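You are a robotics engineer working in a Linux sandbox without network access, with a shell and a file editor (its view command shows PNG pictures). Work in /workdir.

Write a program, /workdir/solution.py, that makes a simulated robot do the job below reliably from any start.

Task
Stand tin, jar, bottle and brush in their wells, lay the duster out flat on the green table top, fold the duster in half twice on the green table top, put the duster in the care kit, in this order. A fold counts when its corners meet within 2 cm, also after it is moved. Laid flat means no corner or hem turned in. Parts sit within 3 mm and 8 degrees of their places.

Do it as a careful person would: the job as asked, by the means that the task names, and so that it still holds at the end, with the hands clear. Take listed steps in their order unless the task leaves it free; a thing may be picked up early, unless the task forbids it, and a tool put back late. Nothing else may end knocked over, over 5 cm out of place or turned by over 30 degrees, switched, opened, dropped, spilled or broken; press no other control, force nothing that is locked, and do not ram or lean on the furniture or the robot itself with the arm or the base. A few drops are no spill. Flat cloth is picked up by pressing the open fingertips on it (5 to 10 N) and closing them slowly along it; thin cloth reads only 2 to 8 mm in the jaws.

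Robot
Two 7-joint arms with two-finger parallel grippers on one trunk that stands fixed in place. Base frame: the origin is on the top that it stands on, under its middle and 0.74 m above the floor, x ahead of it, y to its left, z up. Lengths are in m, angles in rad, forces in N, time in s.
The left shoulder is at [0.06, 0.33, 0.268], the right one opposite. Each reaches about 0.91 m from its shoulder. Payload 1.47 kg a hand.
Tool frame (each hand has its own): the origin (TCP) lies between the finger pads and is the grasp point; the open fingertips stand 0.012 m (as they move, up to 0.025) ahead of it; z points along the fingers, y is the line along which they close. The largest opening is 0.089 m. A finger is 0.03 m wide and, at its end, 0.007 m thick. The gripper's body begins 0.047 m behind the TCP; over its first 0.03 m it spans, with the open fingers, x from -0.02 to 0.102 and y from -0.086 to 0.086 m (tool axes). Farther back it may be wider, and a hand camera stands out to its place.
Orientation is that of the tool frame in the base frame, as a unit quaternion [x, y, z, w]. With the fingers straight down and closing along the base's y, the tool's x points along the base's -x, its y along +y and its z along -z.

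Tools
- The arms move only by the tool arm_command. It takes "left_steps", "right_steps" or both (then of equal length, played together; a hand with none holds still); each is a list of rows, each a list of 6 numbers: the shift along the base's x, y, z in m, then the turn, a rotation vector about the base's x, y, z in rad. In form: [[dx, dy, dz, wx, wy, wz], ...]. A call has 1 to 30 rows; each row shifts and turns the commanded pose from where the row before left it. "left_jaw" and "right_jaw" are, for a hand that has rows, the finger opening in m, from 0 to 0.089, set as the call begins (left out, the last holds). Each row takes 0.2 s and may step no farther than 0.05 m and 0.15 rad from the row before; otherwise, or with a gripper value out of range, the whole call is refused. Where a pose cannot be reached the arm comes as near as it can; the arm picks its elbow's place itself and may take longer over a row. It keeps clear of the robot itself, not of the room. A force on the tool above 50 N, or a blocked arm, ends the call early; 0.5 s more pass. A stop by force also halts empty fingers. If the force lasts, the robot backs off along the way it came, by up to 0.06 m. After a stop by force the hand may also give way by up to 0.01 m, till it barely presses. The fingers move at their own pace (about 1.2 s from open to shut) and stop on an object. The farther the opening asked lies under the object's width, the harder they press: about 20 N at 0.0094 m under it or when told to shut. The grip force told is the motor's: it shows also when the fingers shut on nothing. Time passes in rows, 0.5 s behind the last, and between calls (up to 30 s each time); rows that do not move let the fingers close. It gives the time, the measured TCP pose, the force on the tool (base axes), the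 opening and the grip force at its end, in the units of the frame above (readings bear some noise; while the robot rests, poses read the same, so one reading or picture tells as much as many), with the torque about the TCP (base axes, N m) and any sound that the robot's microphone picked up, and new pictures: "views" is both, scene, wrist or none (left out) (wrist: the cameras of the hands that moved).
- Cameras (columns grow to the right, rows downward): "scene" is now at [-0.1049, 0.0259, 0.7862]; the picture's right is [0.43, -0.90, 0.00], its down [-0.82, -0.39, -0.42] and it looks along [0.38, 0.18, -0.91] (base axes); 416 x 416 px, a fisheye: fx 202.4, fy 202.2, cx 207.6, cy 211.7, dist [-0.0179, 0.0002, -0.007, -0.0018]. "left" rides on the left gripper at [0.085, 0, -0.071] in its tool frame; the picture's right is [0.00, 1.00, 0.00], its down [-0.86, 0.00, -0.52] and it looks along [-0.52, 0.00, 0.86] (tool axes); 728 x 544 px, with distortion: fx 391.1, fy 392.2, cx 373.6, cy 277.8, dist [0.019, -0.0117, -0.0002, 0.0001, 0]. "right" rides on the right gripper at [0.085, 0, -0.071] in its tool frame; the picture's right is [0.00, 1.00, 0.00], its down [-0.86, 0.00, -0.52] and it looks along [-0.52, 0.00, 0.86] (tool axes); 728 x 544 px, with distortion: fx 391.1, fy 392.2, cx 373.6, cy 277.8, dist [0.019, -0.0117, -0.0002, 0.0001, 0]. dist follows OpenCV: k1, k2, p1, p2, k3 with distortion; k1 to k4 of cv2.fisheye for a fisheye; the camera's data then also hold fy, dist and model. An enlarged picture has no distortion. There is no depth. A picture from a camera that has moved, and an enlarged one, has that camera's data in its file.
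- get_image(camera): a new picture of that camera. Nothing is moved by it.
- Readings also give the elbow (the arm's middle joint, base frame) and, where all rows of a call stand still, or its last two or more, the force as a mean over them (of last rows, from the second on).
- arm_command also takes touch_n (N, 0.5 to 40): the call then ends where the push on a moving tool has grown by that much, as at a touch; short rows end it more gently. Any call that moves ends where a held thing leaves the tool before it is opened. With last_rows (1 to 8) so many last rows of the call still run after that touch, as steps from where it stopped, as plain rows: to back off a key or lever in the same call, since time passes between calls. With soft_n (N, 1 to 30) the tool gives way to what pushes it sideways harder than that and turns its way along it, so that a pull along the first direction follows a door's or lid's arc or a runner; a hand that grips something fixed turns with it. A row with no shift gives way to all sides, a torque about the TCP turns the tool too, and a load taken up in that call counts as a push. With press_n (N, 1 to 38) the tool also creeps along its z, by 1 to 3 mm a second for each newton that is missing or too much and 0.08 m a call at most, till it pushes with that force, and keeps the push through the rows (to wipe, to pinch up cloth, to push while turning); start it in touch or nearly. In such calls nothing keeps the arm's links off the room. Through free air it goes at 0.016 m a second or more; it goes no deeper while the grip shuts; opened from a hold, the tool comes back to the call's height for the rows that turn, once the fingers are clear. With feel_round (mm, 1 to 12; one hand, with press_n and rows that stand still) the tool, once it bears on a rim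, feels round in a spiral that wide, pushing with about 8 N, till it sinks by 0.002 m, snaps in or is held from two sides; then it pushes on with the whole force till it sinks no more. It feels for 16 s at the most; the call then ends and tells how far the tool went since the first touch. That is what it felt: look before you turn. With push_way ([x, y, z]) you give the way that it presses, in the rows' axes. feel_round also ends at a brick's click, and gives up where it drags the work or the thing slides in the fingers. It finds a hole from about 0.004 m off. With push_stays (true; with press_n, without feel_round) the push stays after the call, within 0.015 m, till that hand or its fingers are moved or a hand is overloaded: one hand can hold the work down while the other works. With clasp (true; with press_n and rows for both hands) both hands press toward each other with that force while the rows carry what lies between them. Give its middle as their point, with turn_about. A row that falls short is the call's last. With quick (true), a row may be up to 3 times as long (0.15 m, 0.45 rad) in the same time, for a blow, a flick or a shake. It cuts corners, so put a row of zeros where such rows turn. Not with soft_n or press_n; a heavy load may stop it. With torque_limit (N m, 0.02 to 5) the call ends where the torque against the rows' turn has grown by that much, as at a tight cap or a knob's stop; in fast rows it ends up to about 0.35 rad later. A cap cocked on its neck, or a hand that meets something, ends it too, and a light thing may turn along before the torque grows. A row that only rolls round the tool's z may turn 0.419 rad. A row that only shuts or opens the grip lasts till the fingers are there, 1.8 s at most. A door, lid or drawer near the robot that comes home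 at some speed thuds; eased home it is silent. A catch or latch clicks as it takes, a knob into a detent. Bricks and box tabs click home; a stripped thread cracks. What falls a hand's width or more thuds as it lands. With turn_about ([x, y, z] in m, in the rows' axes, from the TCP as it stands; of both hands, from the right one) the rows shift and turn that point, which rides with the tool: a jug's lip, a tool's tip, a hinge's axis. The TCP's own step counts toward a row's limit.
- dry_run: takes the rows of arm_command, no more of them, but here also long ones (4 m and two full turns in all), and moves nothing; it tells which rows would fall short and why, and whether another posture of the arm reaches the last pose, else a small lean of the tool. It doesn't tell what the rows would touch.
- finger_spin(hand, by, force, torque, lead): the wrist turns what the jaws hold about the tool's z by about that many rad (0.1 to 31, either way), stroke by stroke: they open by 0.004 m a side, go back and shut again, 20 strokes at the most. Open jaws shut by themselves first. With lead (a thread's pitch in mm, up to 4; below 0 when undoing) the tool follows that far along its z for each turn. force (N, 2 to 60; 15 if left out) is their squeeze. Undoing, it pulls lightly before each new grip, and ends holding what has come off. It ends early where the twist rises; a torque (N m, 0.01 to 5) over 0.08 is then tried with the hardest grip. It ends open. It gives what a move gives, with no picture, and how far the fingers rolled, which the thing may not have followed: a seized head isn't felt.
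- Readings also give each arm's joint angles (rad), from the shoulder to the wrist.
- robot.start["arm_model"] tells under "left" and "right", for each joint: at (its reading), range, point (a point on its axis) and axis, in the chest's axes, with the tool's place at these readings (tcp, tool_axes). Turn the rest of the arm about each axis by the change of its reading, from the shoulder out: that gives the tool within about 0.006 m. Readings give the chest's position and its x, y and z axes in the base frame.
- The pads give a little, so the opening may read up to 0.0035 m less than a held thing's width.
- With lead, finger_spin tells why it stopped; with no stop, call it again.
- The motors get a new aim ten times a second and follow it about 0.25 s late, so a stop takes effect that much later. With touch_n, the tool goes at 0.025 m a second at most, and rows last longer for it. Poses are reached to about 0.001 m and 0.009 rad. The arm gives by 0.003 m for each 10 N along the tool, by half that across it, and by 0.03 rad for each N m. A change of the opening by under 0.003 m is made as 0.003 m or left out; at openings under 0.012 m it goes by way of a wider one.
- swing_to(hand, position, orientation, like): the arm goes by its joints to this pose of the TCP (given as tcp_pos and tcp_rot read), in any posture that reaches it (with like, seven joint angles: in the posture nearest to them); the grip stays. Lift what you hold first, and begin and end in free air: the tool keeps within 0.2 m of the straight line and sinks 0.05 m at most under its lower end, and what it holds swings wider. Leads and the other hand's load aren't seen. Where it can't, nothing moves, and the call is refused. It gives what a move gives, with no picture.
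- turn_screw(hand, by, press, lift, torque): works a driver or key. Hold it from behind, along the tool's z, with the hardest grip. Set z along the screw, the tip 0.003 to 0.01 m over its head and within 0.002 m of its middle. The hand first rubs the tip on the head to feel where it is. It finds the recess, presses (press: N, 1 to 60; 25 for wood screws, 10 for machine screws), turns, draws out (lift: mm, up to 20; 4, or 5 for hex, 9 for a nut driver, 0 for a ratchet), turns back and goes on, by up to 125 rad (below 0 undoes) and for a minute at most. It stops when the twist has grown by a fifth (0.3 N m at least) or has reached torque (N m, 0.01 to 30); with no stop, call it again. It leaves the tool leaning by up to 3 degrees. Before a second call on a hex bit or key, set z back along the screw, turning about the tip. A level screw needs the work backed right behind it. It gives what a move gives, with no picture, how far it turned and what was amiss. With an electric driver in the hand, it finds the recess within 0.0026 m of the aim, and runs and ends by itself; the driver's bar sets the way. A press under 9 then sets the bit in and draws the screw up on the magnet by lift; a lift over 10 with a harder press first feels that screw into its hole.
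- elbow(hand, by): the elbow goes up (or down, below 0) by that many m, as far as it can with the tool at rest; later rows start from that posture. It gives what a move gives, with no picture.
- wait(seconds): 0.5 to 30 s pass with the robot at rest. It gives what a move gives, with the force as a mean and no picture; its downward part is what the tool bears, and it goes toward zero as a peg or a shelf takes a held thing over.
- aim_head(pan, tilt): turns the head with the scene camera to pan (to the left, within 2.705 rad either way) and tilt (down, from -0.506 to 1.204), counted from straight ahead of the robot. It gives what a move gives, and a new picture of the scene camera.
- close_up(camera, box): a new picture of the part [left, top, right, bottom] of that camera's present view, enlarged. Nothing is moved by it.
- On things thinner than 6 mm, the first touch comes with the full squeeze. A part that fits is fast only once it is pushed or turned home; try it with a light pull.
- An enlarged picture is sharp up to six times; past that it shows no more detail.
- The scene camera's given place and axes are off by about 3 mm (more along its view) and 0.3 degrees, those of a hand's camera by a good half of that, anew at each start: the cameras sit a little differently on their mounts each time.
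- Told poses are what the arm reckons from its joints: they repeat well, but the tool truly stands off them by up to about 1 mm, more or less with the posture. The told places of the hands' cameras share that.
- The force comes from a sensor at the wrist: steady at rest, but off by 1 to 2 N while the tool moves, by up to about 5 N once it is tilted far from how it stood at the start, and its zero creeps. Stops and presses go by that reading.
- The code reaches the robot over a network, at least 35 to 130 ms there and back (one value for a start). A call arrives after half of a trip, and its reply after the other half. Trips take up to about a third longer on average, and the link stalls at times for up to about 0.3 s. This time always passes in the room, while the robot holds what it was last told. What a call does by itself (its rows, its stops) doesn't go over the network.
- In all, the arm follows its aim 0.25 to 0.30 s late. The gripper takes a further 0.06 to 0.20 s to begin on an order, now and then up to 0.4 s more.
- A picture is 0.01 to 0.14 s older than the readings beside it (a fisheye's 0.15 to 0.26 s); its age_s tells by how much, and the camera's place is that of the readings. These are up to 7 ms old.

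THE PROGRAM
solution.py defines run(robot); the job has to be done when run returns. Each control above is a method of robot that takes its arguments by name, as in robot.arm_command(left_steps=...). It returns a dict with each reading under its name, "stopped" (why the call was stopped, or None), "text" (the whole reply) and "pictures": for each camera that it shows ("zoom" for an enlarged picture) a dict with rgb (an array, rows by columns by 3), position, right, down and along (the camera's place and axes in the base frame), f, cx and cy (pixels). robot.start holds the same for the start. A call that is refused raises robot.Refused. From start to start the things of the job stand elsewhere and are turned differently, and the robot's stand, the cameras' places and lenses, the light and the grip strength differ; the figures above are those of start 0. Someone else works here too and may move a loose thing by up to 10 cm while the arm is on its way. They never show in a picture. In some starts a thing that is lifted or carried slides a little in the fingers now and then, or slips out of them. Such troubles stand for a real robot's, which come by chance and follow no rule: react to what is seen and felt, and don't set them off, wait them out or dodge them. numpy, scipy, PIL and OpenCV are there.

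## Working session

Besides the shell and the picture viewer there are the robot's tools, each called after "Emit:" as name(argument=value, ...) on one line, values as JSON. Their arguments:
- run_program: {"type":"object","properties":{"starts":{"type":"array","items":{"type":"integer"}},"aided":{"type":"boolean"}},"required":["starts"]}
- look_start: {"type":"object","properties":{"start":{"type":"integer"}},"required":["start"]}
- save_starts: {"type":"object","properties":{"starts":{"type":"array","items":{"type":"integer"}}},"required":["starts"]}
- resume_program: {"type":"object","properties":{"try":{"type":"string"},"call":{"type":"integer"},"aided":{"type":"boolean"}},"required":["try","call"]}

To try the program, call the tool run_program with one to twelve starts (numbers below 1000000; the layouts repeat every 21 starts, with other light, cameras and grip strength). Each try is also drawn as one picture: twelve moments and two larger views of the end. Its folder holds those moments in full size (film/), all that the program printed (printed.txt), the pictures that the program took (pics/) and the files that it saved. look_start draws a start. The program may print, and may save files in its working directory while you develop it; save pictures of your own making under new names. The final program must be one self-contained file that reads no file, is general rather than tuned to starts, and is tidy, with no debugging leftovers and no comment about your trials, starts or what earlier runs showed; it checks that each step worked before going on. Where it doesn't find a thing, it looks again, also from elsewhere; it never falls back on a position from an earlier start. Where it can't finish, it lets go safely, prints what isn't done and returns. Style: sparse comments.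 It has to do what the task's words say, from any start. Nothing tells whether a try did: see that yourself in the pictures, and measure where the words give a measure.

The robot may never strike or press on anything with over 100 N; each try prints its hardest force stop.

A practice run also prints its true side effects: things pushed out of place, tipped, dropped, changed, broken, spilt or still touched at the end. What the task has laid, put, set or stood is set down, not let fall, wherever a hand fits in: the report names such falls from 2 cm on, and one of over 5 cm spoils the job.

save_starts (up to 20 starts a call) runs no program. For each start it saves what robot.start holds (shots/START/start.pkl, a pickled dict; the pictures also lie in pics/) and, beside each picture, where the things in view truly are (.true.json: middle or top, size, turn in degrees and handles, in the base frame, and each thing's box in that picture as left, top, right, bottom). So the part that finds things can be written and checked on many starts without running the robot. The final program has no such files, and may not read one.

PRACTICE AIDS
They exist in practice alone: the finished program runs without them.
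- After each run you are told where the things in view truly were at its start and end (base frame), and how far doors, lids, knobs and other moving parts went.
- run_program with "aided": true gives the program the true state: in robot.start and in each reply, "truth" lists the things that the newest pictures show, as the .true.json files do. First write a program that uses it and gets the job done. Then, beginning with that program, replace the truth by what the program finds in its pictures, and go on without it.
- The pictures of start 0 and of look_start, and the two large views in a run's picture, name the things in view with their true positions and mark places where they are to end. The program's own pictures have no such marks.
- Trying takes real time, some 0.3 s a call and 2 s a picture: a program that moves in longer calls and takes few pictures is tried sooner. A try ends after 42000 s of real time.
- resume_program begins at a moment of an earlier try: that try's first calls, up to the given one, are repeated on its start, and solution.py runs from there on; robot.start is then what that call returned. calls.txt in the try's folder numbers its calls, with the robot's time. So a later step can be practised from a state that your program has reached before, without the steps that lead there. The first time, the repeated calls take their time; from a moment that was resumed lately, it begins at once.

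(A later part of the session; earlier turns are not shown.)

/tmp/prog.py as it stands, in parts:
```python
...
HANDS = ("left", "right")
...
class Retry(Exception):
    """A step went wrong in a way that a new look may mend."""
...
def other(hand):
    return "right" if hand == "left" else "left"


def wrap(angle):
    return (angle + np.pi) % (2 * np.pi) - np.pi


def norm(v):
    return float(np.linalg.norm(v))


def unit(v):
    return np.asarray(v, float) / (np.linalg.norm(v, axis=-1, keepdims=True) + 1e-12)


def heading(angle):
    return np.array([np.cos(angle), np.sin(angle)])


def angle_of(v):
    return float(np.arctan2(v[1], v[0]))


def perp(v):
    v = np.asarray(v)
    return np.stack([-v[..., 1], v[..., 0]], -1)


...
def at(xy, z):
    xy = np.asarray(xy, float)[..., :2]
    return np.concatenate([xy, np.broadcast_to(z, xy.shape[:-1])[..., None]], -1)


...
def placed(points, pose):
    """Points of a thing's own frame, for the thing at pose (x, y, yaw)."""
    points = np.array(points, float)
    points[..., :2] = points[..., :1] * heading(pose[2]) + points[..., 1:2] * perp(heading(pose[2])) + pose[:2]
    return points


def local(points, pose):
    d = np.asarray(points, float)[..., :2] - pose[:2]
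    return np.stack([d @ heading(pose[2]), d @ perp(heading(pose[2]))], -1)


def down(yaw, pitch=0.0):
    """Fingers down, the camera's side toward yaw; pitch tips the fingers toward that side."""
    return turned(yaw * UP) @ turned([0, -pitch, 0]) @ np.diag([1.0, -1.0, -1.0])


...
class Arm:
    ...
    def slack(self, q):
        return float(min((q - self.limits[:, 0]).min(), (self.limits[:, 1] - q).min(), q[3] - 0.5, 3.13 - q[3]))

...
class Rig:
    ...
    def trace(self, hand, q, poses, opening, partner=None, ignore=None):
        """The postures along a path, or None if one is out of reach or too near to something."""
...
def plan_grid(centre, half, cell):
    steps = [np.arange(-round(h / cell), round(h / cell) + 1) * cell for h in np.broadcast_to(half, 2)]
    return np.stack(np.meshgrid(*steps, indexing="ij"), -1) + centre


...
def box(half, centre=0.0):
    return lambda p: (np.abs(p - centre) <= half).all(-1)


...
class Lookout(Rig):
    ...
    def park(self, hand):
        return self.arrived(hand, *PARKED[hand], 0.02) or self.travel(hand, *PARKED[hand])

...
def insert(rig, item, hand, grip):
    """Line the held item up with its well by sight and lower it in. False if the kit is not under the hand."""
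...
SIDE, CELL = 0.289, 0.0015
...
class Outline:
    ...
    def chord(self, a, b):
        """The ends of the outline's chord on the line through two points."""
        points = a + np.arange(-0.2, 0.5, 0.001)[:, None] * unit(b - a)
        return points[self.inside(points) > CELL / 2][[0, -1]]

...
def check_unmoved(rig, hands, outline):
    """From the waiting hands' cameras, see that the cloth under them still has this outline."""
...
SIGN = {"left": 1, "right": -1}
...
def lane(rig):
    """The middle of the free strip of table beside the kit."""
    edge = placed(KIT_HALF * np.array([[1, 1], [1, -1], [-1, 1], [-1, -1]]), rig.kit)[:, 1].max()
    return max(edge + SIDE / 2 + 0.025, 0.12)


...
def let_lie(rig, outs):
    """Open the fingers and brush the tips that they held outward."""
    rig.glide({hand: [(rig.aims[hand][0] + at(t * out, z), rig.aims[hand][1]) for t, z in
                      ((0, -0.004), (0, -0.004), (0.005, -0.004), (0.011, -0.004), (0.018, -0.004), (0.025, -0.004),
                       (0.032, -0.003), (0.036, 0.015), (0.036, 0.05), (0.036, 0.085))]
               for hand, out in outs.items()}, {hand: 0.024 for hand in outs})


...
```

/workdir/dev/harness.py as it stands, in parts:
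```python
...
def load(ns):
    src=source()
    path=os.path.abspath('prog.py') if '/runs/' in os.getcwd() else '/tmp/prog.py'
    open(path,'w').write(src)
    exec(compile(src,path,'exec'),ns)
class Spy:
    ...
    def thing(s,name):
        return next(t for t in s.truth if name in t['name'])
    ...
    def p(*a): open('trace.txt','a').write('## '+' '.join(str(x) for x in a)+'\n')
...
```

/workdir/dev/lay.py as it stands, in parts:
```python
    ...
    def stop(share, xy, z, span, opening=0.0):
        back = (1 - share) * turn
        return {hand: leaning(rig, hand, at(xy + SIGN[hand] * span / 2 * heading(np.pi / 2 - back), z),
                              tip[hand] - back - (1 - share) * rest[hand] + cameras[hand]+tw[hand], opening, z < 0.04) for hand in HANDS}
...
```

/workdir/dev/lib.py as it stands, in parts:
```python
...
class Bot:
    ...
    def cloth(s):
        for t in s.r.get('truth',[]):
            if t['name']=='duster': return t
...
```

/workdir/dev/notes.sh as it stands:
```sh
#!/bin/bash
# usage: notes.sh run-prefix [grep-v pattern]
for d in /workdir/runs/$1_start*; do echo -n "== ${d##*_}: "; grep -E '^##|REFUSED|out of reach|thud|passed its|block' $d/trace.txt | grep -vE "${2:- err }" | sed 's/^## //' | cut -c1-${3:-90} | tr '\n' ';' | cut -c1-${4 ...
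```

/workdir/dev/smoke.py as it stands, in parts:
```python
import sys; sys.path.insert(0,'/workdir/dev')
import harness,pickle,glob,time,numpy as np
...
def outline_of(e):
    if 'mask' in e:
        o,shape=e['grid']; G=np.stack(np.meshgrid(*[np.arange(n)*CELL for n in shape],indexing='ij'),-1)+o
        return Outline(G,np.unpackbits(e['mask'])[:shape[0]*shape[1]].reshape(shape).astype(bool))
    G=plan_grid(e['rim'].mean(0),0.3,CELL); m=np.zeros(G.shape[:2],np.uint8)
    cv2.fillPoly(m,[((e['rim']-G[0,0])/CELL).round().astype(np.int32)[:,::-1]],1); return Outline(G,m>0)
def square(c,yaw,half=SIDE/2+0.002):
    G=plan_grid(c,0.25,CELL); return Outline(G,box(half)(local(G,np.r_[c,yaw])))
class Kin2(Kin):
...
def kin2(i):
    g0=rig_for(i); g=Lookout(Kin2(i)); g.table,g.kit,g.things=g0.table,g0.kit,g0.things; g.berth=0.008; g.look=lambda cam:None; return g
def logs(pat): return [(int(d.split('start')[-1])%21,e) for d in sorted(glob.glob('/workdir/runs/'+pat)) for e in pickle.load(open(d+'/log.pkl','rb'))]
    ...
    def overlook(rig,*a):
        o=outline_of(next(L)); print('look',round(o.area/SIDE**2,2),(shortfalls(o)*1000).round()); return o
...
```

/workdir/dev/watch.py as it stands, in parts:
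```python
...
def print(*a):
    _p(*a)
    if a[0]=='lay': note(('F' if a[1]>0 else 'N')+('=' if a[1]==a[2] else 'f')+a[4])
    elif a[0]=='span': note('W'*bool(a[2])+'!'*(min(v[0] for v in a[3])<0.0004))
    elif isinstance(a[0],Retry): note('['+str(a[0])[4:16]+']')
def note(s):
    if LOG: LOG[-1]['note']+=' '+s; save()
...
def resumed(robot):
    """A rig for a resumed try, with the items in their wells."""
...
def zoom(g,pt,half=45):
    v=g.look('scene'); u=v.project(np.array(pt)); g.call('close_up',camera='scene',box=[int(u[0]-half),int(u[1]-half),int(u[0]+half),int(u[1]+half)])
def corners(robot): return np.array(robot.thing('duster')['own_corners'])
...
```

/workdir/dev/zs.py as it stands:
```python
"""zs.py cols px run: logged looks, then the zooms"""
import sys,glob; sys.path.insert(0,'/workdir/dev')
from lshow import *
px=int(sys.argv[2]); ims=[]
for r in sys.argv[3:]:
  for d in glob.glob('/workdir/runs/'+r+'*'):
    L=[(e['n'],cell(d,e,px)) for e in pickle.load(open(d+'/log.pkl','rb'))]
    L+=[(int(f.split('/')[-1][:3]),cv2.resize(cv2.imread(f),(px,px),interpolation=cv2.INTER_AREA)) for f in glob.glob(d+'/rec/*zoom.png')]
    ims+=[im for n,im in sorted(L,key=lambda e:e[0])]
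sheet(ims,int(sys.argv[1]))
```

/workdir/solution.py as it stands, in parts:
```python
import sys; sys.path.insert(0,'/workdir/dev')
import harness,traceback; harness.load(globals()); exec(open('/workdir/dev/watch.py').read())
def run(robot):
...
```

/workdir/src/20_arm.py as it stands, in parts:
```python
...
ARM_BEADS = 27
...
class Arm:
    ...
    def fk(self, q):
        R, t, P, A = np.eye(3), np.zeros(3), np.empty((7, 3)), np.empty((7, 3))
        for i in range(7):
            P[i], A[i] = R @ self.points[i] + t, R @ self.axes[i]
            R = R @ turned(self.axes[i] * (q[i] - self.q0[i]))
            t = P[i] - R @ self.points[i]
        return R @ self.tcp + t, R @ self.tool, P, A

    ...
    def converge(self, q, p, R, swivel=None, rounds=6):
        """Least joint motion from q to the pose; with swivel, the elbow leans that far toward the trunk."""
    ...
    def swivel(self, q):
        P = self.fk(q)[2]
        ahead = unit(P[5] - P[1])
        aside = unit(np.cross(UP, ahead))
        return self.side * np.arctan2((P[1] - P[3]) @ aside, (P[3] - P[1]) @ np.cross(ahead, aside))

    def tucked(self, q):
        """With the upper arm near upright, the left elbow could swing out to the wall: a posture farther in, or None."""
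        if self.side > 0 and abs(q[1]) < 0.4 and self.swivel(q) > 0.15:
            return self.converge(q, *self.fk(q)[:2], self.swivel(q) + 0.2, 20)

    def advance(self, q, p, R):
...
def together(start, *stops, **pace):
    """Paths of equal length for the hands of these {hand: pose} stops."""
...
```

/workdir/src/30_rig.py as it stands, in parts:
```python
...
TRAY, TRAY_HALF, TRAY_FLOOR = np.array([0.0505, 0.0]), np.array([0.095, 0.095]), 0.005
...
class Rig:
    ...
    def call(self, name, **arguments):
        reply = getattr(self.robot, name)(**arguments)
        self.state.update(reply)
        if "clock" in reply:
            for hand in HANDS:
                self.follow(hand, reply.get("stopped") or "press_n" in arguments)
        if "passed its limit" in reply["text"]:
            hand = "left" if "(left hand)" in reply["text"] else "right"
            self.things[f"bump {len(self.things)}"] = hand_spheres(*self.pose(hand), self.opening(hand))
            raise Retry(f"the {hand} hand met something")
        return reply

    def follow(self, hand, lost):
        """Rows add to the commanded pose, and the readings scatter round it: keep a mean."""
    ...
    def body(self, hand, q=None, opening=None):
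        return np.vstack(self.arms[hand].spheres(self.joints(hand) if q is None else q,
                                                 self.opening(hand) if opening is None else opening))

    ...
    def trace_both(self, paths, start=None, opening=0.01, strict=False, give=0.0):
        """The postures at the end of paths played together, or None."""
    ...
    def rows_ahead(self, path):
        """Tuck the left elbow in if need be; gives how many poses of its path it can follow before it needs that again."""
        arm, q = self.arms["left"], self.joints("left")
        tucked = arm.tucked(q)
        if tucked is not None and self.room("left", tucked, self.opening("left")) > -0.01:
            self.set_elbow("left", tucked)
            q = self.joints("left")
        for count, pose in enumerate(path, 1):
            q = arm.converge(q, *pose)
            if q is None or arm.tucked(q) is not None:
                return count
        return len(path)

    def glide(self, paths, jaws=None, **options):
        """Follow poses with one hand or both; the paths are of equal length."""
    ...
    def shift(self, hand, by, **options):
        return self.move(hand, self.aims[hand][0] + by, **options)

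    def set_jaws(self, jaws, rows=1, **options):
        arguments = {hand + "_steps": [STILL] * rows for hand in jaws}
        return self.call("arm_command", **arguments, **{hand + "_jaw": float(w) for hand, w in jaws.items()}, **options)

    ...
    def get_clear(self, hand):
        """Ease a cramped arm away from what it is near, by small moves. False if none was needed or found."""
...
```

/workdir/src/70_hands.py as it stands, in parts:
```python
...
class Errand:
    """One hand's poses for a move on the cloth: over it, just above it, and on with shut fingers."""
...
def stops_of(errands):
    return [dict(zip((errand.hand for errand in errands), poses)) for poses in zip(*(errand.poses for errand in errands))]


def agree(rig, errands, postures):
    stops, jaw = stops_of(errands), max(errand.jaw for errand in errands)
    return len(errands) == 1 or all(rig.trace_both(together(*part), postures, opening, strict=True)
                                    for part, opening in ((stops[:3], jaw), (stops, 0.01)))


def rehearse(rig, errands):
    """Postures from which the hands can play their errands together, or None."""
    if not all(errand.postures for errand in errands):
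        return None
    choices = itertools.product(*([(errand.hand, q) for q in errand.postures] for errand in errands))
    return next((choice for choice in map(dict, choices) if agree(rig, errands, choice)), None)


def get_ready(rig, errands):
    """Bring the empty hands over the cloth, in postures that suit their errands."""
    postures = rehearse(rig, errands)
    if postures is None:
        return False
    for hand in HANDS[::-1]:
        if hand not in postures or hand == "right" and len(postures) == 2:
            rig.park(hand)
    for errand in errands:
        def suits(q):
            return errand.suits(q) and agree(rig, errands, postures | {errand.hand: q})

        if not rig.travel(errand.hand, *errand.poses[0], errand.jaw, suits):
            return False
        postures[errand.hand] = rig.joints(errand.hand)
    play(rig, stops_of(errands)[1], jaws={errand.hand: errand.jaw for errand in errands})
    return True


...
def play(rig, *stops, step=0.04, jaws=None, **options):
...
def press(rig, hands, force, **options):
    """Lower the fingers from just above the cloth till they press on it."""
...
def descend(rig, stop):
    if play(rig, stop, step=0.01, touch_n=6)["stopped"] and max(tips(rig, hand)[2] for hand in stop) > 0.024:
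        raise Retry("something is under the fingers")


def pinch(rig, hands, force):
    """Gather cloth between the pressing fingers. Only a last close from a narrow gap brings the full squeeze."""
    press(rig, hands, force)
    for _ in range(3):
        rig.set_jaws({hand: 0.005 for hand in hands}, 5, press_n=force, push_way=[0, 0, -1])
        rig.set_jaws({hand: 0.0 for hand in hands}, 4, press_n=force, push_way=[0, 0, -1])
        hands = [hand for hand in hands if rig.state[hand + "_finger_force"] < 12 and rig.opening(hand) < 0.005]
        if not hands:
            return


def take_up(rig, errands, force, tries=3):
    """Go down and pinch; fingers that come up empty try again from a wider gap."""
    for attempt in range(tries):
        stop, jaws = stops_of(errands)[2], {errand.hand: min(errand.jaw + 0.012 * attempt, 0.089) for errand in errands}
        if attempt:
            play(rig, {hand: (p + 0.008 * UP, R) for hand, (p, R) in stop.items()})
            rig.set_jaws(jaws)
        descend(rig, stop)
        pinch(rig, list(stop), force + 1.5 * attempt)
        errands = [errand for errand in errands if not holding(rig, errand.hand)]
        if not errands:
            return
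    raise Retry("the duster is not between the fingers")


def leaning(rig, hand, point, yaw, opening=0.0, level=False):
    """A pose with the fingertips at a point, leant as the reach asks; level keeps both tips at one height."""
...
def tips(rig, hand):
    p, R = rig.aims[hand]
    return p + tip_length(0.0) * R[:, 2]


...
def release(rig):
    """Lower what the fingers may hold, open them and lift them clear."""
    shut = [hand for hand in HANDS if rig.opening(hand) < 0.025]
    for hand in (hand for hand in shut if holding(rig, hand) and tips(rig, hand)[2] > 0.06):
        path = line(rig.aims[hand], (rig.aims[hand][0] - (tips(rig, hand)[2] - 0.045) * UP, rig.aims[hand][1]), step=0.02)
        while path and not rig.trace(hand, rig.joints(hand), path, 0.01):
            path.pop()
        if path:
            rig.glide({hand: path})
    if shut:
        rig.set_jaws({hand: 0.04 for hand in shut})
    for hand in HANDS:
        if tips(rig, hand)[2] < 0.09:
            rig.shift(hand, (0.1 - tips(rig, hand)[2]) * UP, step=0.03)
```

```bash
cd /workdir && python - <<'E'
import re
def sub(f,a,b):
    s=open(f).read(); assert s.count(a)==1,(f,a,s.count(a)); open(f,'w').write(s.replace(a,b))
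sub('src/20_arm.py','''        if self.side > 0 and abs(q[1]) < 0.4 and self.swivel(q) > 0.15:
            return self.converge(q, *self.fk(q)[:2], self.swivel(q) + 0.2, 20)
''','''        if self.side > 0 and abs(q[1]) < 0.4 and self.swivel(q) > 0.15:
            return self.converge(q, *self.fk(q)[:2], self.swivel(q) + 0.2 + 0.7 * (0.4 - abs(q[1])), 20)
''')
sub('src/30_rig.py','''        for count, pose in enumerate(path, 1):
            q = arm.converge(q, *pose)
            if q is None or arm.tucked(q) is not None:
                return count
        return len(path)
''','''        limit = max(self.table[3], self.leftmost(q) + 0.002)
        for count, pose in enumerate(path, 1):
            q = arm.converge(q, *pose)
            if q is not None and self.leftmost(q) > limit:
                if count == 1:
                    raise Retry("the left arm would meet the wall")
                return count - 1
            if q is None or arm.tucked(q) is not None:
                return count
        return len(path)

    def leftmost(self, q):
        spheres = self.body("left", q)[5:ARM_BEADS]
        return (spheres[:, 1] + spheres[:, 3]).max()
''')
sub('src/30_rig.py','''            raise Retry(f"the {hand} hand met something")
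''','''            raise Retry(f"the {hand} hand met something")
        if "was blocked" in reply["text"]:
            raise Retry("an arm was blocked")
''')
sub('src/70_hands.py','''    return len(errands) == 1 or all(rig.trace_both(together(*part), postures, opening, strict=True)
                                    for part, opening in ((stops[:3], jaw), (stops, 0.01)))
''','''    return all(rig.trace_both(together(*part), postures, opening, strict=True)
               for part, opening in ((stops[:3], jaw), (stops, 0.01)))
''')
sub('src/70_hands.py','''        return None
    choices =''','''        return None
    if len(errands) == 1:
        rig.park(other(errands[0].hand))
    choices =''')
sub('src/70_hands.py','''    for hand in HANDS[::-1]:
        if hand not in postures or hand == "right" and len(postures) == 2:
            rig.park(hand)
''','''    if len(errands) == 2:
        rig.park("right")
''')
sub('src/70_hands.py','''    for _ in range(3):
        rig.set_jaws({hand: 0.005 for hand in hands}, 5, press_n=force, push_way=[0, 0, -1])
        rig.set_jaws({hand: 0.0 for hand in hands}, 4, press_n=force, push_way=[0, 0, -1])
        hands = [hand for hand in hands if rig.state[hand + "_finger_force"] < 12 and rig.opening(hand) < 0.005]
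        if not hands:
            return
''','''    gaps = {hand: 0.005 for hand in hands}
    for _ in range(3):
        rig.set_jaws(gaps, 5, press_n=force, push_way=[0, 0, -1])
        rig.set_jaws({hand: 0.0 for hand in gaps}, 4, press_n=force, push_way=[0, 0, -1])
        gaps = {hand: max(0.005, rig.opening(hand) + 0.0035) for hand in gaps if rig.state[hand + "_finger_force"] < 12}
        if not gaps:
            return
''')
sub('src/70_hands.py','''            play(rig, {hand: (p + 0.008 * UP, R) for hand, (p, R) in stop.items()})
''','''            rig.glide({hand: [(p + 0.008 * UP, R)] for hand, (p, R) in stop.items()})
''')
sub('src/70_hands.py','''    if play(rig, stop, step=0.01, touch_n=6)["stopped"] and''','''    paths = together({hand: rig.aims[hand] for hand in stop}, stop, step=0.01)
    if rig.glide(paths, touch_n=6)["stopped"] and''')
sub('src/70_hands.py','''            rig.shift(hand, (0.1 - tips(rig, hand)[2]) * UP, step=0.03)
''','''            rig.shift(hand, (0.1 - tips(rig, hand)[2]) * UP, step=0.03)
        rig.get_clear(hand)
''')
E
cat > src/85_fold.py <<'E'
# ---------------------------------------------------------------- folding and packing

def midlines(outline):
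    """The two lines that halve the outline, each by its ends."""
    quad = outline.quad()
    middles = (quad + np.roll(quad, -1, 0)) / 2
    return [outline.chord(middles[k], middles[k + 2]) for k in (0, 1)]


def tip_over(rig, hands, way, reach):
    """Open the fingers and tip the ridge that they held over, the way they went."""
    sweep = ((0, 0), (0, 0), (0.25, 0.002), (0.5, 0.005), (0.75, 0.01), (1, 0.02), (1.1, 0.05), (1.1, 0.085))
    rig.glide({hand: [(rig.aims[hand][0] + at(t * reach * way, z), rig.aims[hand][1]) for t, z in sweep] for hand in hands},
              {hand: 0.03 for hand in hands})


def ridge_errand(rig, hand, point, yaw, jaw, top, end, turn, way, path, paired=False):
    """Pinch up a ridge, hang the cloth from it, turn it and draw it along the path (way, height) to its end."""
    poses = [leaning(rig, hand, at(point, z), yaw, opening, True) for z, opening in ((0.06, jaw), (top, jaw), (0.04, 0.0))]
    poses.append(leaning(rig, hand, at(point, path[0][1]), yaw, 0.0, True))
    poses += [leaning(rig, hand, at(end + t * way, z), yaw + turn, 0.0, True) for t, z in path]
    return Errand(rig, hand, poses, jaw, paired)


def run_ridge(rig, errands, outline, force):
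    """False if the hands cannot get at the cloth."""
    if not get_ready(rig, errands):
        return False
    check_unmoved(rig, [errand.hand for errand in errands], outline)
    take_up(rig, errands, force, tries=2)
    if play(rig, *stops_of(errands)[3:-1], step=0.02)["stopped"]:
        raise Retry("the duster slipped from the fingers")
    return True


def fold_once(rig, outline):
    """Lift the flat cloth by the ends of its middle line, so that the halves hang together, and lay it down."""
    path = ((-0.165, 0.155), (-0.125, 0.11), (-0.015, 0.008), (0, 0.008), (0.03, 0.03))
    lines = sorted(midlines(outline), key=lambda ends: abs(ends[0, 0] - ends[1, 0]))
    for ends, way in itertools.product(lines, (1, -1)):
        ends = dict(zip(HANDS, sorted(ends, key=lambda point: -point[1])))
        across, errands = ends["left"] - ends["right"], []
        for hand in HANDS:
            out = SIGN[hand] * unit(across)
            end = np.array([rig.table[1] - 0.2 + 0.06 * way, lane(rig) + SIGN[hand] * (norm(across) / 2 - 0.018)])
            errands.append(ridge_errand(rig, hand, ends[hand] - 0.018 * out, angle_of(out), 0.04, 0.008, end,
                                        np.pi / 2 - angle_of(across), np.array([way, 0.0]), path, True))
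        if run_ridge(rig, errands, outline, 5):
            tip_over(rig, HANDS, np.array([way, 0.0]), 0.028)
            return np.array([way, 0.0])
    raise Retry("the hands cannot get at the duster's middle line")


def fold_again(rig, outline, spine):
    """Lift the strip by its middle and lay it down; gives the way to the new spine."""
    path = ((-0.145, 0.135), (-0.105, 0.09), (-0.015, 0.008), (0, 0.008), (0.045, 0.03))
    ends = min(midlines(outline), key=lambda ends: norm(ends[0] - ends[1]))
    across, point = unit(ends[1] - ends[0]), ends.mean(0)
    across *= np.sign(across[0])
    for hand, flip, side in itertools.product(HANDS, (0, np.pi), (-1, 1)):
        way = side * perp(across)
        errands = [ridge_errand(rig, hand, point - 0.01 * spine, angle_of(across) + flip, 0.085, 0.013,
                                np.array([point[0], lane(rig)]) + 0.04 * way, 0.0, way, path)]
        if run_ridge(rig, errands, outline, 6):
            tip_over(rig, [hand], way, 0.04)
            return way
    raise Retry("no hand can get at the duster's middle")


def pack(rig, outline, spine):
    """Lift the folded cloth by a ridge along its spine and lay it into the tray."""
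    path = ((-0.05, 0.14), (-0.05, 0.098), (-0.01, 0.065), (0.045, 0.018), (0.064, 0.018), (0.039, 0.018))
    ends = max(midlines(outline), key=lambda ends: abs(unit(ends[1] - ends[0]) @ spine))
    back, front = sorted(ends, key=lambda point: point @ spine)
    ahead, options = unit(front - back), []
    for hand, side, quarter in itertools.product(HANDS, (1, -1), (0, 1, -1)):
        way = heading(rig.kit[2] + quarter * np.pi / 2)
        turn = wrap(angle_of(way) - angle_of(ahead))
        errand = ridge_errand(rig, hand, front - 0.0525 * ahead, angle_of(side * perp(ahead)), 0.089, 0.018,
                              placed(TRAY, rig.kit), turn, way, path)
        options.append((abs(turn), way, errand))
    for _, way, errand in sorted(options, key=lambda option: option[0]):
        if run_ridge(rig, [errand], outline, 6):
            hand = errand.hand
            press(rig, [hand], 3)
            rig.call("arm_command", **{hand + "_steps": [[*(-0.005 * way), 0, 0, 0, 0]] * 5, hand + "_jaw": 0.05},
                     press_n=3, push_way=[0, 0, -1])
            rig.shift(hand, 0.12 * UP, step=0.015)
            return
    raise Retry("no hand can take the duster to the kit")
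E
grep -n -A12 "press_n': 3" runs/04[0-3]_start2/trace.txt | grep -v ' q[lr]' | cut -c1-250 | tail -22; ls -d runs/04[0-3]*
```

```text
runs/041_start2/trace.txt:25:[12 t=327.5 88s] arm_command {'press_n': 3, 'push_way': [0, 0, -1]} L n=3 p=[0.438, -0.0973, 0.037] F=[-0.4, 0.3, 0.7] o=0.0128/24.2
runs/041_start2/trace.txt-27-[13 t=None 89s] get_image {'camera': 'left'}
runs/041_start2/trace.txt-28-      cloth [[0.395, -0.124, 0.006], [0.39, -0.178, 0.017], [0.371, -0.185, 0.02], [0.371, -0.17, 0.018]] open 0.18 top 0.056 {}
runs/041_start2/trace.txt:29:[14 t=329.6 100s] arm_command {'left_jaw': 0.06, 'press_n': 3, 'push_way': [0, 0, -1]} L n=7 p=[0.4373, -0.1221, 0.0334] F=[-0.3, 0.2, 0.3] o=0.0596/0.3
runs/041_start2/trace.txt-31-[15 t=None 101s] get_image {'camera': 'left'}
runs/041_start2/trace.txt-32-      cloth [[0.396, -0.14, 0.006], [0.385, -0.197, 0.016], [0.365, -0.203, 0.019], [0.367, -0.2, 0.02]] open 0.2 top 0.036 {}
runs/041_start2/trace.txt-33-[16 t=331.7 105s] arm_command {} L n=3 p=[0.4371, -0.1226, 0.153] F=[-0.7, 0.3, -0.1] o=0.0596/0.0
runs/041_start2/trace.txt-35-[17 t=None 106s] get_image {'camera': 'left'}
runs/041_start2/trace.txt-36-      cloth [[0.396, -0.14, 0.006], [0.385, -0.197, 0.017], [0.366, -0.203, 0.02], [0.368, -0.199, 0.022]] open 0.2 top 0.035 {}
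runs/041_start2/trace.txt-37-[18 t=335.4 109s] arm_command {} L n=11 p=[0.3604, 0.2404, 0.3303] F=[-0.7, -0.1, 0.1] o=0.0596/0.1
runs/041_start2/trace.txt-39-[19 t=337.6 110s] arm_command {'right_jaw': 0.089} R n=7 p=[0.3666, -0.1595, 0.196] F=[0.0, 0.4, 0.0] o=0.0884/0.0
runs/041_start2/trace.txt-41-[20 t=None 111s] get_image {'camera': 'right'}
runs/040_start2
runs/041_start2
runs/042_start2
runs/043_start2
```

```bash
cd /workdir && cat >> dev/watch.py <<'E'
def meet(robot):
    C=corners(robot); d=cdist(C,C)*1000
    pairs=min(([d[0,1],d[2,3]],[d[0,3],d[1,2]]),key=max)
    return f'pairs {np.round(pairs).astype(int).tolist()} all {d.max():.0f} top {robot.thing("duster")["top_z"]}'
def check(g,label,h=0.36):
    o=overlook(g,h); r=cv2.minAreaRect(o.rim.astype(np.float32))[1]; m=meet(g.robot)
    print(label,'n=',g.robot.n,m,'box',np.round(np.array(r)*1000)); note(m[6:].split(' top')[0].replace(' ','')); return o
E
cat > dev/fold.py <<'E'
import sys; sys.path.insert(0,'/workdir/dev')
import harness,traceback; harness.load(globals()); exec(open('/workdir/dev/watch.py').read())
def run(robot):
    robot,g=resumed(robot); g.berth=0.008
    try:
        o=overlook(g); s=fold_once(g,o)
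        o=check(g,'F1'); s=fold_again(g,o,s)
        o=check(g,'F2'); pack(g,o,s)
        o=check(g,'PK')
    except Exception: print('CRASH',traceback.format_exc()[-400:].replace('\n',' '))
E
cp dev/fold.py solution.py
cat > /tmp/t2.py <<'E'
exec(open('/workdir/dev/smoke.py').read().split("if __name__")[0])
def rect(c,yaw,half):
    G=plan_grid(c,0.25,CELL); return Outline(G,box(half)(local(G,np.r_[c,yaw])))
check_unmoved=lambda *a:None
ge=get_ready
def get_ready(rig,errands):
    ok=ge(rig,errands); 
    if ok: print(''.join(e.hand[0] for e in errands),end=' ')
    return ok
for i in range(21):
    g=kin2(i); t=time.time(); print(i,round(lane(g),3),end=' ')
    try:
        s=fold_once(g,square([g.table[1]-0.19,lane(g)],0.2*(i%3-1))); print(s,end=' ')
        s2=fold_again(g,rect([g.table[1]-0.2,lane(g)],0.05,np.array([0.073,0.145])),s); print(s2.round(1),end=' ')
        pack(g,rect([g.table[1]-0.2,lane(g)]-0.01*s2,0.05,np.array([0.073,0.073])),s2)
    except Retry as e: print(e,end=' ')
    print(round(time.time()-t,1))
E
python /tmp/t2.py
```

```text
0 0.12 lr [1. 0.] l [ 0. -1.] l 2.2
1 0.132 lr [1. 0.] l [ 0. -1.] l 2.3
2 0.12 lr [1. 0.] l [ 0. -1.] l 2.2
3 0.12 lr [1. 0.] l [ 0. -1.] l 2.1
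4 0.12 lr [1. 0.] l [ 0. -1.] l 2.1
5 0.18 lr [1. 0.] l [ 0. -1.] l 2.2
6 0.12 lr [1. 0.] l [ 0. -1.] l 2.4
7 0.121 lr [1. 0.] l [ 0. -1.] l 2.1
8 0.18 lr [1. 0.] l [ 0. -1.] l 2.7
9 0.12 lr [1. 0.] l [ 0. -1.] l 2.1
10 0.12 lr [1. 0.] l [ 0. -1.] l 3.1
11 0.12 lr [1. 0.] l [ 0. -1.] l 1.9
12 0.157 lr [1. 0.] l [ 0. -1.] l 1.9
13 0.12 lr [1. 0.] l [ 0. -1.] l 2.1
14 0.12 lr [1. 0.] l [ 0. -1.] l 2.1
15 0.12 lr [1. 0.] l [ 0. -1.] l 2.1
16 0.14 lr [1. 0.] l [ 0. -1.] l 2.1
17 0.12 lr [1. 0.] l [ 0. -1.] l 2.2
18 0.134 lr [1. 0.] l [ 0. -1.] l 2.1
19 0.217 lr [1. 0.] l [ 0. -1.] l 2.6
20 0.12 lr [1. 0.] l [ 0. -1.] l 2.1
```

Emit:
resume_program(try="058_start4", call=323, aided=true)

```text
start 4: the program ran to its end; ended at 674 s after 60 calls; force stops 0; side effects: none; picture: runs/062_start4/film.png
truly, at the start (base frame, m): care kit middle [0.46, -0.238, 0.015], turned 89.0 degrees; horsehair brush middle [0.238, -0.107, 0.018], turned 162.0 degrees; balm tin middle [0.263, -0.349, 0.014], turned -115.0 degrees; wax jar middle [0.166, -0.18, 0.021], turned 34.0 degrees; lotion bottle middle [0.327, 0.007, 0.042], turned 154.0 degrees; duster middle [0.32, 0.21, 0.016], its own corners [[0.358, 0.094, 0.001], [0.325, 0.194, 0.001], [0.223, 0.299, 0.001], [0.392, 0.233, 0.001]], 25% lying open; green table top top [0.25, 0.012, 0.0], turned 0.0 degrees; care kit top [0.461, -0.188, 0.005], turned 89.0 degrees
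truly, at the end (base frame, m): care kit middle [0.46, -0.238, 0.015], turned 89.0 degrees; horsehair brush middle [0.457, -0.337, 0.03], turned 179.0 degrees; balm tin middle [0.521, -0.327, 0.026], turned -112.0 degrees; wax jar middle [0.395, -0.314, 0.033], turned -23.0 degrees; lotion bottle middle [0.392, -0.36, 0.054], turned 11.0 degrees; duster middle [0.509, -0.181, 0.018], its own corners [[0.492, -0.282, 0.006], [0.478, -0.244, 0.007], [0.455, -0.231, 0.012], [0.459, -0.243, 0.006]], 18% lying open; green table top top [0.25, 0.012, 0.0], turned 0.0 degrees; care kit top [0.461, -0.188, 0.005], turned 89.0 degrees
```

Emit:
resume_program(try="061_start5", call=172, aided=true)

```text
start 5: the program ran to its end; ended at 413 s after 54 calls; force stops 0; side effects: none; picture: runs/063_start5/film.png
truly, at the start (base frame, m): care kit middle [0.451, -0.152, 0.015], turned 96.0 degrees; horsehair brush middle [0.203, -0.195, 0.018], turned -158.0 degrees; balm tin middle [0.214, 0.024, 0.014], turned 112.0 degrees; wax jar middle [0.287, -0.357, 0.021], turned 123.0 degrees; lotion bottle middle [0.178, -0.054, 0.042], turned 41.0 degrees; duster middle [0.343, 0.28, 0.02], its own corners [[0.384, 0.165, 0.001], [0.379, 0.273, 0.003], [0.252, 0.386, 0.001], [0.374, 0.253, 0.051]], 19% lying open; green table top top [0.25, 0.062, 0.0], turned 0.0 degrees; care kit top [0.446, -0.101, 0.005], turned 96.0 degrees
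truly, at the end (base frame, m): care kit middle [0.451, -0.151, 0.015], turned 96.0 degrees; horsehair brush middle [0.46, -0.249, 0.03], turned -174.0 degrees; balm tin middle [0.522, -0.231, 0.026], turned 52.0 degrees; wax jar middle [0.395, -0.234, 0.033], turned 135.0 degrees; lotion bottle middle [0.398, -0.28, 0.054], turned 70.0 degrees; duster middle [0.411, -0.105, 0.015], its own corners [[0.476, -0.036, 0.016], [0.44, -0.032, 0.006], [0.448, -0.028, 0.007], [0.458, -0.032, 0.014]], 21% lying open; green table top top [0.25, 0.062, 0.0], turned 0.0 degrees; care kit top [0.446, -0.101, 0.005], turned 96.0 degrees
```

```bash
cd /workdir && dev/notes.sh 062 "zzz" 200 1500; dev/notes.sh 063 "zzz" 200 1500; python dev/lshow.py 4 300 062 063
```

```text
== start4: look n=2 area 1.025 sides [289 282 289 282] 0.98 [-0. 11.  1.  2.];pinched n= 13 [0.002, 0.002];look n=18 area 0.527 sides [280 146 297 143] 0.51 ;F1 n= 18 pairs [14, 29] all 304 top 0.025 box [309. 148.];pinched n= 32 [0.0031];look n=39 area 0.278 sides [180  98 146 127] 0.27 ;F2 n= 39 pairs [44, 24] all 77 top 0.039 box [180. 155.];pinched n= 48 [0.0044];look n=60 area 0.185 sides [179  62 124 106] 0.18 ;PK n= 60 pairs [41, 14] all 63 top 0.054 box [180. 114.];

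== start5: look n=2 area 1.036 sides [284 293 287 283] 0.98 [9. 2. 1. 8.];pinched n= 13 [0.0022, 0.0022];look n=18 area 0.535 sides [293 147 302 126] 0.51 ;F1 n= 18 pairs [9, 8] all 296 top 0.015 box [305. 150.];pinched n= 28 [0.0029];look n=34 area 0.278 sides [122 143 139 166] 0.26 ;F2 n= 34 pairs [7, 19] all 29 top 0.027 box [150. 169.];pinched n= 43 [0.0115];look n=54 area 0.086 sides [127  47 108  46] 0.21 ;PK n= 54 pairs [19, 9] all 38 top 0.042 box [135.  64.];
```

View /workdir/viz/m.png

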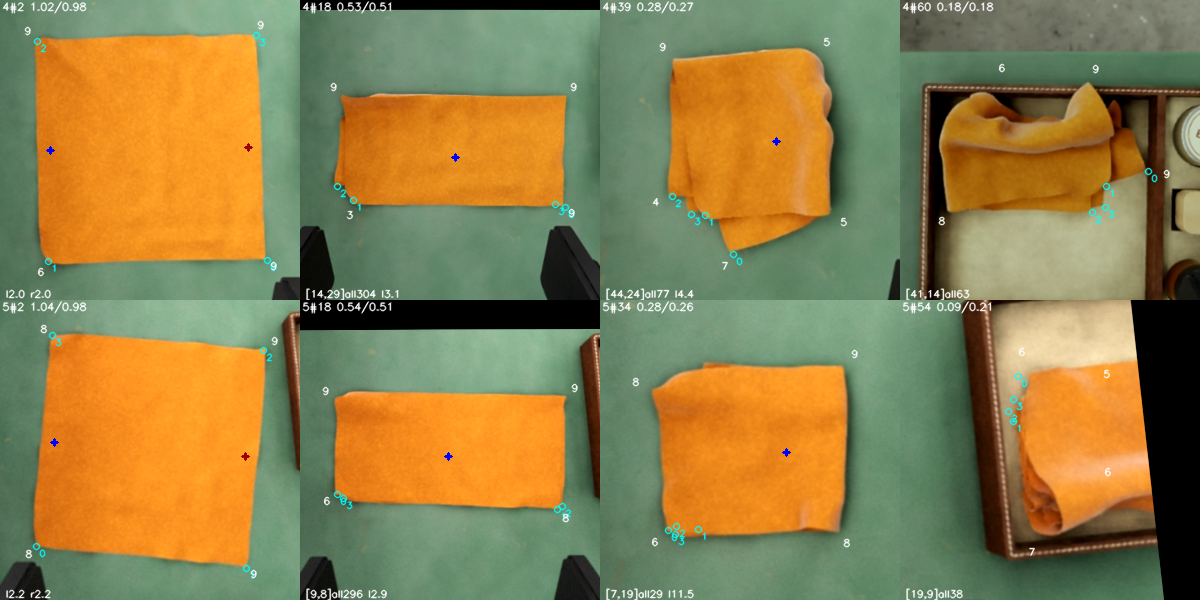

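```bash
cd /workdir && python - <<'E'
import json
for i in range(21):
    T=json.load(open(f'shots/{i}/pics/000_scene.true.json')); T=T if isinstance(T,list) else T.get('things',T)
    k=[t for t in T if t['name']=='care kit' and 'centre' in t][0]; print(i,k['centre'][:2],k['yaw'],end='; ')
E
tail -1 runs/063_start5/trace.txt | cut -c1-100; grep -E '^\[(1|18|34|54) ' runs/063_start5/trace.txt | cut -c1-60
cat > dev/x1.py <<'E'
import sys; sys.path.insert(0,'/workdir/dev')
import harness,traceback; harness.load(globals()); exec(open('/workdir/dev/watch.py').read())
def classic(g,o,way):
    quad=o.quad(); order=np.argsort(quad[:,0]*way); E=[]; outs={}
    src=sorted(quad[order[:2]],key=lambda p:-p[1]); dst=sorted(quad[order[2:]],key=lambda p:-p[1])
    for h,a,b,a2,b2 in zip(HANDS,src,dst,src[::-1],dst[::-1]):
        along=unit(b-a); side=unit(a2-a); ins=0.024
        inner=a+ins*(along+side); goal=b+ins*(-along+unit(b2-b)); jaw=ins+0.004; point=inner-jaw/2*along
        yaw=angle_of(-SIGN[h]*way*-perp(along)); d=goal-inner
        P=[leaning(g,h,at(point,z),yaw,op,True) for z,op in((0.06,jaw),(0.007,jaw),(0.02,0))]
        P+=[leaning(g,h,at(inner+t*d,z),yaw,0,True) for t,z in((0.15,0.055),(0.4,0.095),(0.6,0.095),(0.85,0.045),(0.97,0.016),(1,0.011))]
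        E.append(Errand(g,h,P,jaw,True)); outs[h]=along
    print('ready',get_ready(g,E)); take_up(g,E,6); S=stops_of(E)
    play(g,*S[3:6],step=0.02); zoom(g,at(o.centre,0.04),55)
    play(g,*S[6:],step=0.02); zoom(g,at(o.centre,0.0),55); print(corners(g.robot).tolist())
    let_lie(g,outs)
def run(robot):
    robot,g=resumed(robot); g.berth=0.008
    try:
        o=overlook(g); print(corners(robot).tolist()); classic(g,o,1)
        o=check(g,'F1'); print(corners(robot).tolist())
    except Exception: print('CRASH',traceback.format_exc()[-400:].replace('\n',' '))
E
cp dev/x1.py solution.py
```

```text
0 [0.475, -0.272] 90.0; 1 [0.402, -0.195] 93.0; 2 [0.446, -0.211] 89.0; 3 [0.478, -0.285] 89.0; 4 [0.46, -0.238] 89.0; 5 [0.451, -0.152] 96.0; 6 [0.456, -0.225] 89.0; 7 [0.455, -0.215] -99.0; 8 [0.401, -0.145] 92.0; 9 [0.459, -0.22] 85.0; 10 [0.435, -0.262] -98.0; 11 [0.453, -0.262] 88.0; 12 [0.468, -0.172] 94.0; 13 [0.456, -0.263] 93.0; 14 [0.435, -0.212] 91.0; 15 [0.455, -0.209] 94.0; 16 [0.451, -0.192] 84.0; 17 [0.416, -0.205] 92.0; 18 [0.469, -0.193] 93.0; 19 [0.36, -0.107] 89.0; 20 [0.439, -0.25] 90.0; ## PK n= 54 pairs [19, 9] all 38 top 0.042 box [135.  64.]
[1 t=303.0 1s] arm_command {'left_jaw': 0.089} L n=2 p=[0.30
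[18 t=None 140s] get_image {'camera': 'left'}
[34 t=None 266s] get_image {'camera': 'left'}
[54 t=None 390s] get_image {'camera': 'left'}
```

Emit:
resume_program(try="061_start5", call=172, aided=true)

```text
start 5: the program ran to its end; ended at 325 s after 4 calls; force stops 0; side effects: none; picture: runs/064_start5/film.png
truly, at the start (base frame, m): care kit middle [0.451, -0.152, 0.015], turned 96.0 degrees; horsehair brush middle [0.203, -0.195, 0.018], turned -158.0 degrees; balm tin middle [0.214, 0.024, 0.014], turned 112.0 degrees; wax jar middle [0.287, -0.357, 0.021], turned 123.0 degrees; lotion bottle middle [0.178, -0.054, 0.042], turned 41.0 degrees; duster middle [0.343, 0.28, 0.02], its own corners [[0.384, 0.165, 0.001], [0.379, 0.273, 0.003], [0.252, 0.386, 0.001], [0.374, 0.253, 0.051]], 19% lying open; green table top top [0.25, 0.062, 0.0], turned 0.0 degrees; care kit top [0.446, -0.101, 0.005], turned 96.0 degrees
truly, at the end (base frame, m): care kit middle [0.451, -0.151, 0.015], turned 96.0 degrees; horsehair brush middle [0.46, -0.249, 0.03], turned -174.0 degrees; balm tin middle [0.522, -0.231, 0.026], turned 52.0 degrees; wax jar middle [0.395, -0.234, 0.033], turned 135.0 degrees; duster middle [0.364, 0.19, 0.001], its own corners [[0.233, 0.341, 0.004], [0.204, 0.058, 0.001], [0.498, 0.034, 0.009], [0.518, 0.319, 0.001]], 98% lying open; green table top top [0.25, 0.062, 0.0], turned 0.0 degrees; care kit top [0.446, -0.101, 0.005], turned 96.0 degrees
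```

Emit:
resume_program(try="058_start4", call=323, aided=true)

```text
start 4: the program ran to its end; ended at 620 s after 28 calls; force stops 0; side effects: none; picture: runs/065_start4/film.png
truly, at the start (base frame, m): care kit middle [0.46, -0.238, 0.015], turned 89.0 degrees; horsehair brush middle [0.238, -0.107, 0.018], turned 162.0 degrees; balm tin middle [0.263, -0.349, 0.014], turned -115.0 degrees; wax jar middle [0.166, -0.18, 0.021], turned 34.0 degrees; lotion bottle middle [0.327, 0.007, 0.042], turned 154.0 degrees; duster middle [0.32, 0.21, 0.016], its own corners [[0.358, 0.094, 0.001], [0.325, 0.194, 0.001], [0.223, 0.299, 0.001], [0.392, 0.233, 0.001]], 25% lying open; green table top top [0.25, 0.012, 0.0], turned 0.0 degrees; care kit top [0.461, -0.188, 0.005], turned 89.0 degrees
truly, at the end (base frame, m): care kit middle [0.46, -0.238, 0.015], turned 89.0 degrees; horsehair brush middle [0.457, -0.337, 0.03], turned 179.0 degrees; balm tin middle [0.521, -0.327, 0.026], turned -112.0 degrees; wax jar middle [0.395, -0.314, 0.033], turned -23.0 degrees; lotion bottle middle [0.392, -0.36, 0.054], turned 11.0 degrees; duster middle [0.493, 0.159, 0.004], its own corners [[0.516, 0.001, 0.01], [0.52, 0.265, 0.003], [0.553, 0.305, 0.001], [0.512, 0.018, 0.001]], 45% lying open; green table top top [0.25, 0.012, 0.0], turned 0.0 degrees; care kit top [0.461, -0.188, 0.005], turned 89.0 degrees
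```

```bash
cd /workdir; dev/notes.sh 064 "zzz" 200 1500; dev/notes.sh 065 "zzz" 200 1500; python dev/zs.py 4 300 064 065
```

```text
== start5: look n=2 area 1.035 sides [284 291 287 283] 0.98 [9. 2. 1. 7.];[[0.233, 0.341, 0.004], [0.204, 0.058, 0.001], [0.498, 0.034, 0.009], [0.518, 0.319, 0.001]];ready False;      > the left forearm leant on something, up to 71 N | stopped in row 20 (left hand): the arm was blocked (forearm on something outside); the commanded pose is now the measured one;CRASH scend     if rig.glide(paths, touch_n=6)["stopped"] and max(tips(rig, hand)[2] for hand in stop) > 0.024:        ~~~~~~~~~^^^^^^^^^^^^^^^^^^   File "/workdir/runs/064_start5/prog.py", line 403, ;

== start4: look n=2 area 1.025 sides [289 282 289 282] 0.98 [-0. 11.  1.  2.];[[0.246, -0.019, 0.004], [0.244, 0.266, 0.001], [0.531, 0.28, 0.001], [0.538, -0.005, 0.001]];ready False;pinched n= 11 [0.0024, 0.0];pinched n= 18 [0.002];[[0.501, -0.005, 0.005], [0.507, 0.257, 0.013], [0.507, 0.302, 0.001], [0.505, 0.011, 0.0]];look n=28 area 0.464 sides [297 143 306  98] 0.45 ;F1 n= 28 pairs [20, 52] all 306 top 0.024 box [307. 147.];[[0.516, 0.001, 0.01], [0.52, 0.265, 0.003], [0.553, 0.305, 0.001], [0.512, 0.018, 0.001]];
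```

View /workdir/viz/m.png

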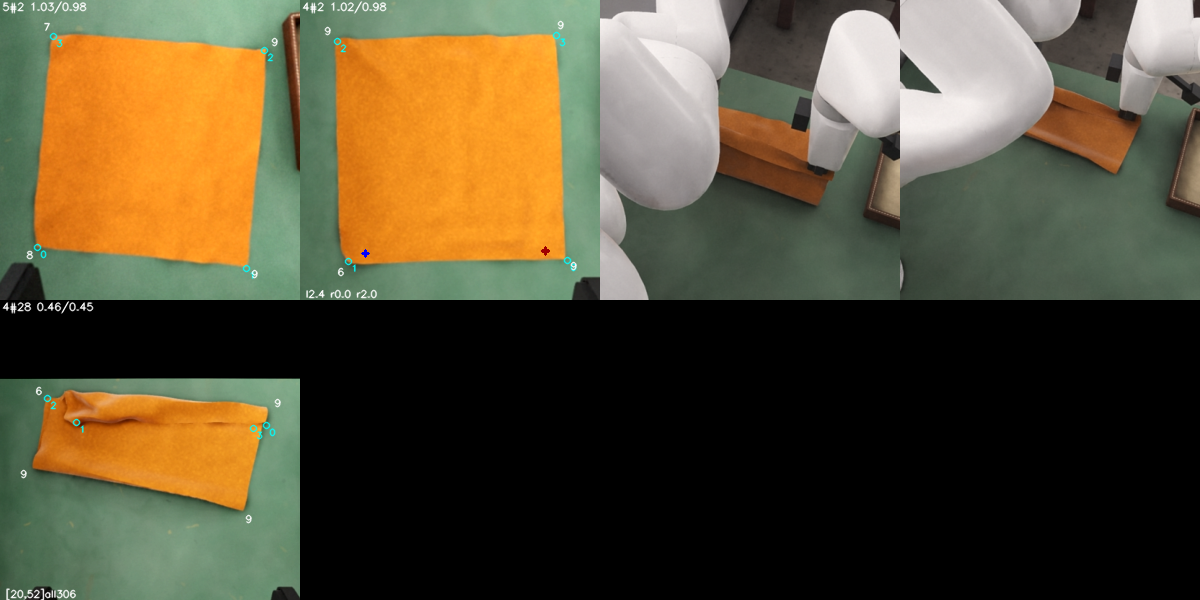

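```bash
cd /workdir && cut -c1-250 runs/064_start5/trace.txt | grep -v '##' | tail -9; cat > /tmp/t1.py <<'E'
exec(open('/workdir/dev/smoke.py').read().split("if __name__")[0])
import re
g=kin2(5); print(g.table)
for l in open('/workdir/runs/064_start5/trace.txt'):
    if ' ql ' in l: q=np.array(eval(l.split('ql')[1])); print(g.leftmost(q), g.arms['left'].swivel(q))
E
python /tmp/t1.py; grep -o 'table.*' runs/064_start5/printed.txt | head -2
```

```text
[2 t=None 1s] get_image {'camera': 'left'}
      cloth [[0.233, 0.341, 0.004], [0.204, 0.058, 0.001], [0.498, 0.034, 0.009], [0.518, 0.319, 0.001]] open 0.98 top 0.009 {}
[3 t=315.9 9s] arm_command {'touch_n': 6} L n=30 p=[0.2711, 0.2376, 0.1859] F=[0.7, 0.4, 0.3] o=0.0889/0.0 R n=30 p=[0.2724, -0.1395, 0.1733] F=[0.0, 0.0, 0.2] o=0.0241/0.1
      ql [-0.548, -1.527, 0.885, 2.822, 0.813, 1.56, 0.478]
      qr [0.651, -0.586, 0.192, 2.73, -0.075, 1.011, 1.723]
[4 t=325.4 15s] arm_command {'touch_n': 6} L n=27 p=[0.2521, 0.2947, 0.0769] F=[0.5, -0.1, 0.0] o=0.0889/0.0 R n=27 p=[0.2366, 0.0156, 0.0748] F=[-0.6, -0.3, 0.2] o=0.0241/0.1
      > the left forearm leant on something, up to 71 N | stopped in row 20 (left hand): the arm was blocked (forearm on something outside); the commanded pose is now the measured one
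      ql [0.382, -0.852, -0.262, 3.161, -0.323, 0.838, 1.717]
      qr [0.637, 0.037, 0.471, 2.491, -0.075, 0.665, 2.597]
[-0.095  0.595 -0.094  0.525]
0.3779 1.5008856960762589
0.3779 1.4873679558498716
0.5494780603502184 -0.21664805637137033
```

```bash
cd /workdir && python - <<'E'
def sub(f,a,b):
    s=open(f).read(); assert s.count(a)==1,(f,a,s.count(a)); open(f,'w').write(s.replace(a,b))
sub('src/30_rig.py','''        limit = max(self.table[3], self.leftmost(q) + 0.002)
''','''        limit, slack = max(self.table[3], self.leftmost(q) + 0.002), min(-0.01, arm.slack(q) - 0.02)
''')
sub('src/30_rig.py','''            if q is not None and self.leftmost(q) > limit:
                if count == 1:
                    raise Retry("the left arm would meet the wall")
                return count - 1
            if q is None or arm.tucked(q) is not None:
''','''            if q is None or self.leftmost(q) > limit or arm.slack(q) < slack:
                if count == 1:
                    raise Retry("the left arm could meet the wall")
                return count - 1
            if arm.tucked(q) is not None:
''')
sub('dev/x1.py',"yaw=angle_of(-SIGN[h]*way*-perp(along))","yaw=angle_of(SIGN[h]*way*perp(along))")
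sub('dev/x1.py',"print('ready',get_ready(g,E));","assert get_ready(g,E);")
s=open('dev/x1.py').read().replace("yaw=angle_of(SIGN[h]*way*perp(along))","yaw=angle_of(SIGN[h]*way*perp(along))"); open('dev/x1.py','w').write(s)
E
cat > /tmp/t2.py <<'E'
exec(open('/workdir/dev/smoke.py').read().split("if __name__")[0])
s=open('/workdir/dev/x1.py').read(); exec(s[s.index('def classic'):s.index('def run')].replace('print(corners(g.robot).tolist())',''))
zoom=lambda *a:None
for i,e in (logs('062_start4')[0],logs('063_start5')[0]):
  for way in (1,-1):
    g=kin2(i)
    try: classic(g,outline_of(e),way); print(i,way,'ok',[g.aims[h][1][:,0].round(1) for h in HANDS])
    except (Retry,AssertionError) as x: print(i,way,repr(x))
E
python /tmp/t2.py
```

```text
4 1 AssertionError()
4 -1 ok [array([-0. ,  0.9,  0.5]), array([ 0., -1., -0.])]
5 1 AssertionError()
5 -1 AssertionError()
```

```bash
cd /workdir && sed -i 's/classic(g,o,1)/classic(g,o,-1)/; s/; zoom(g,at(o.centre,0.04),55)//' dev/x1.py && cp dev/x1.py solution.py
```

```text
(no output)
```

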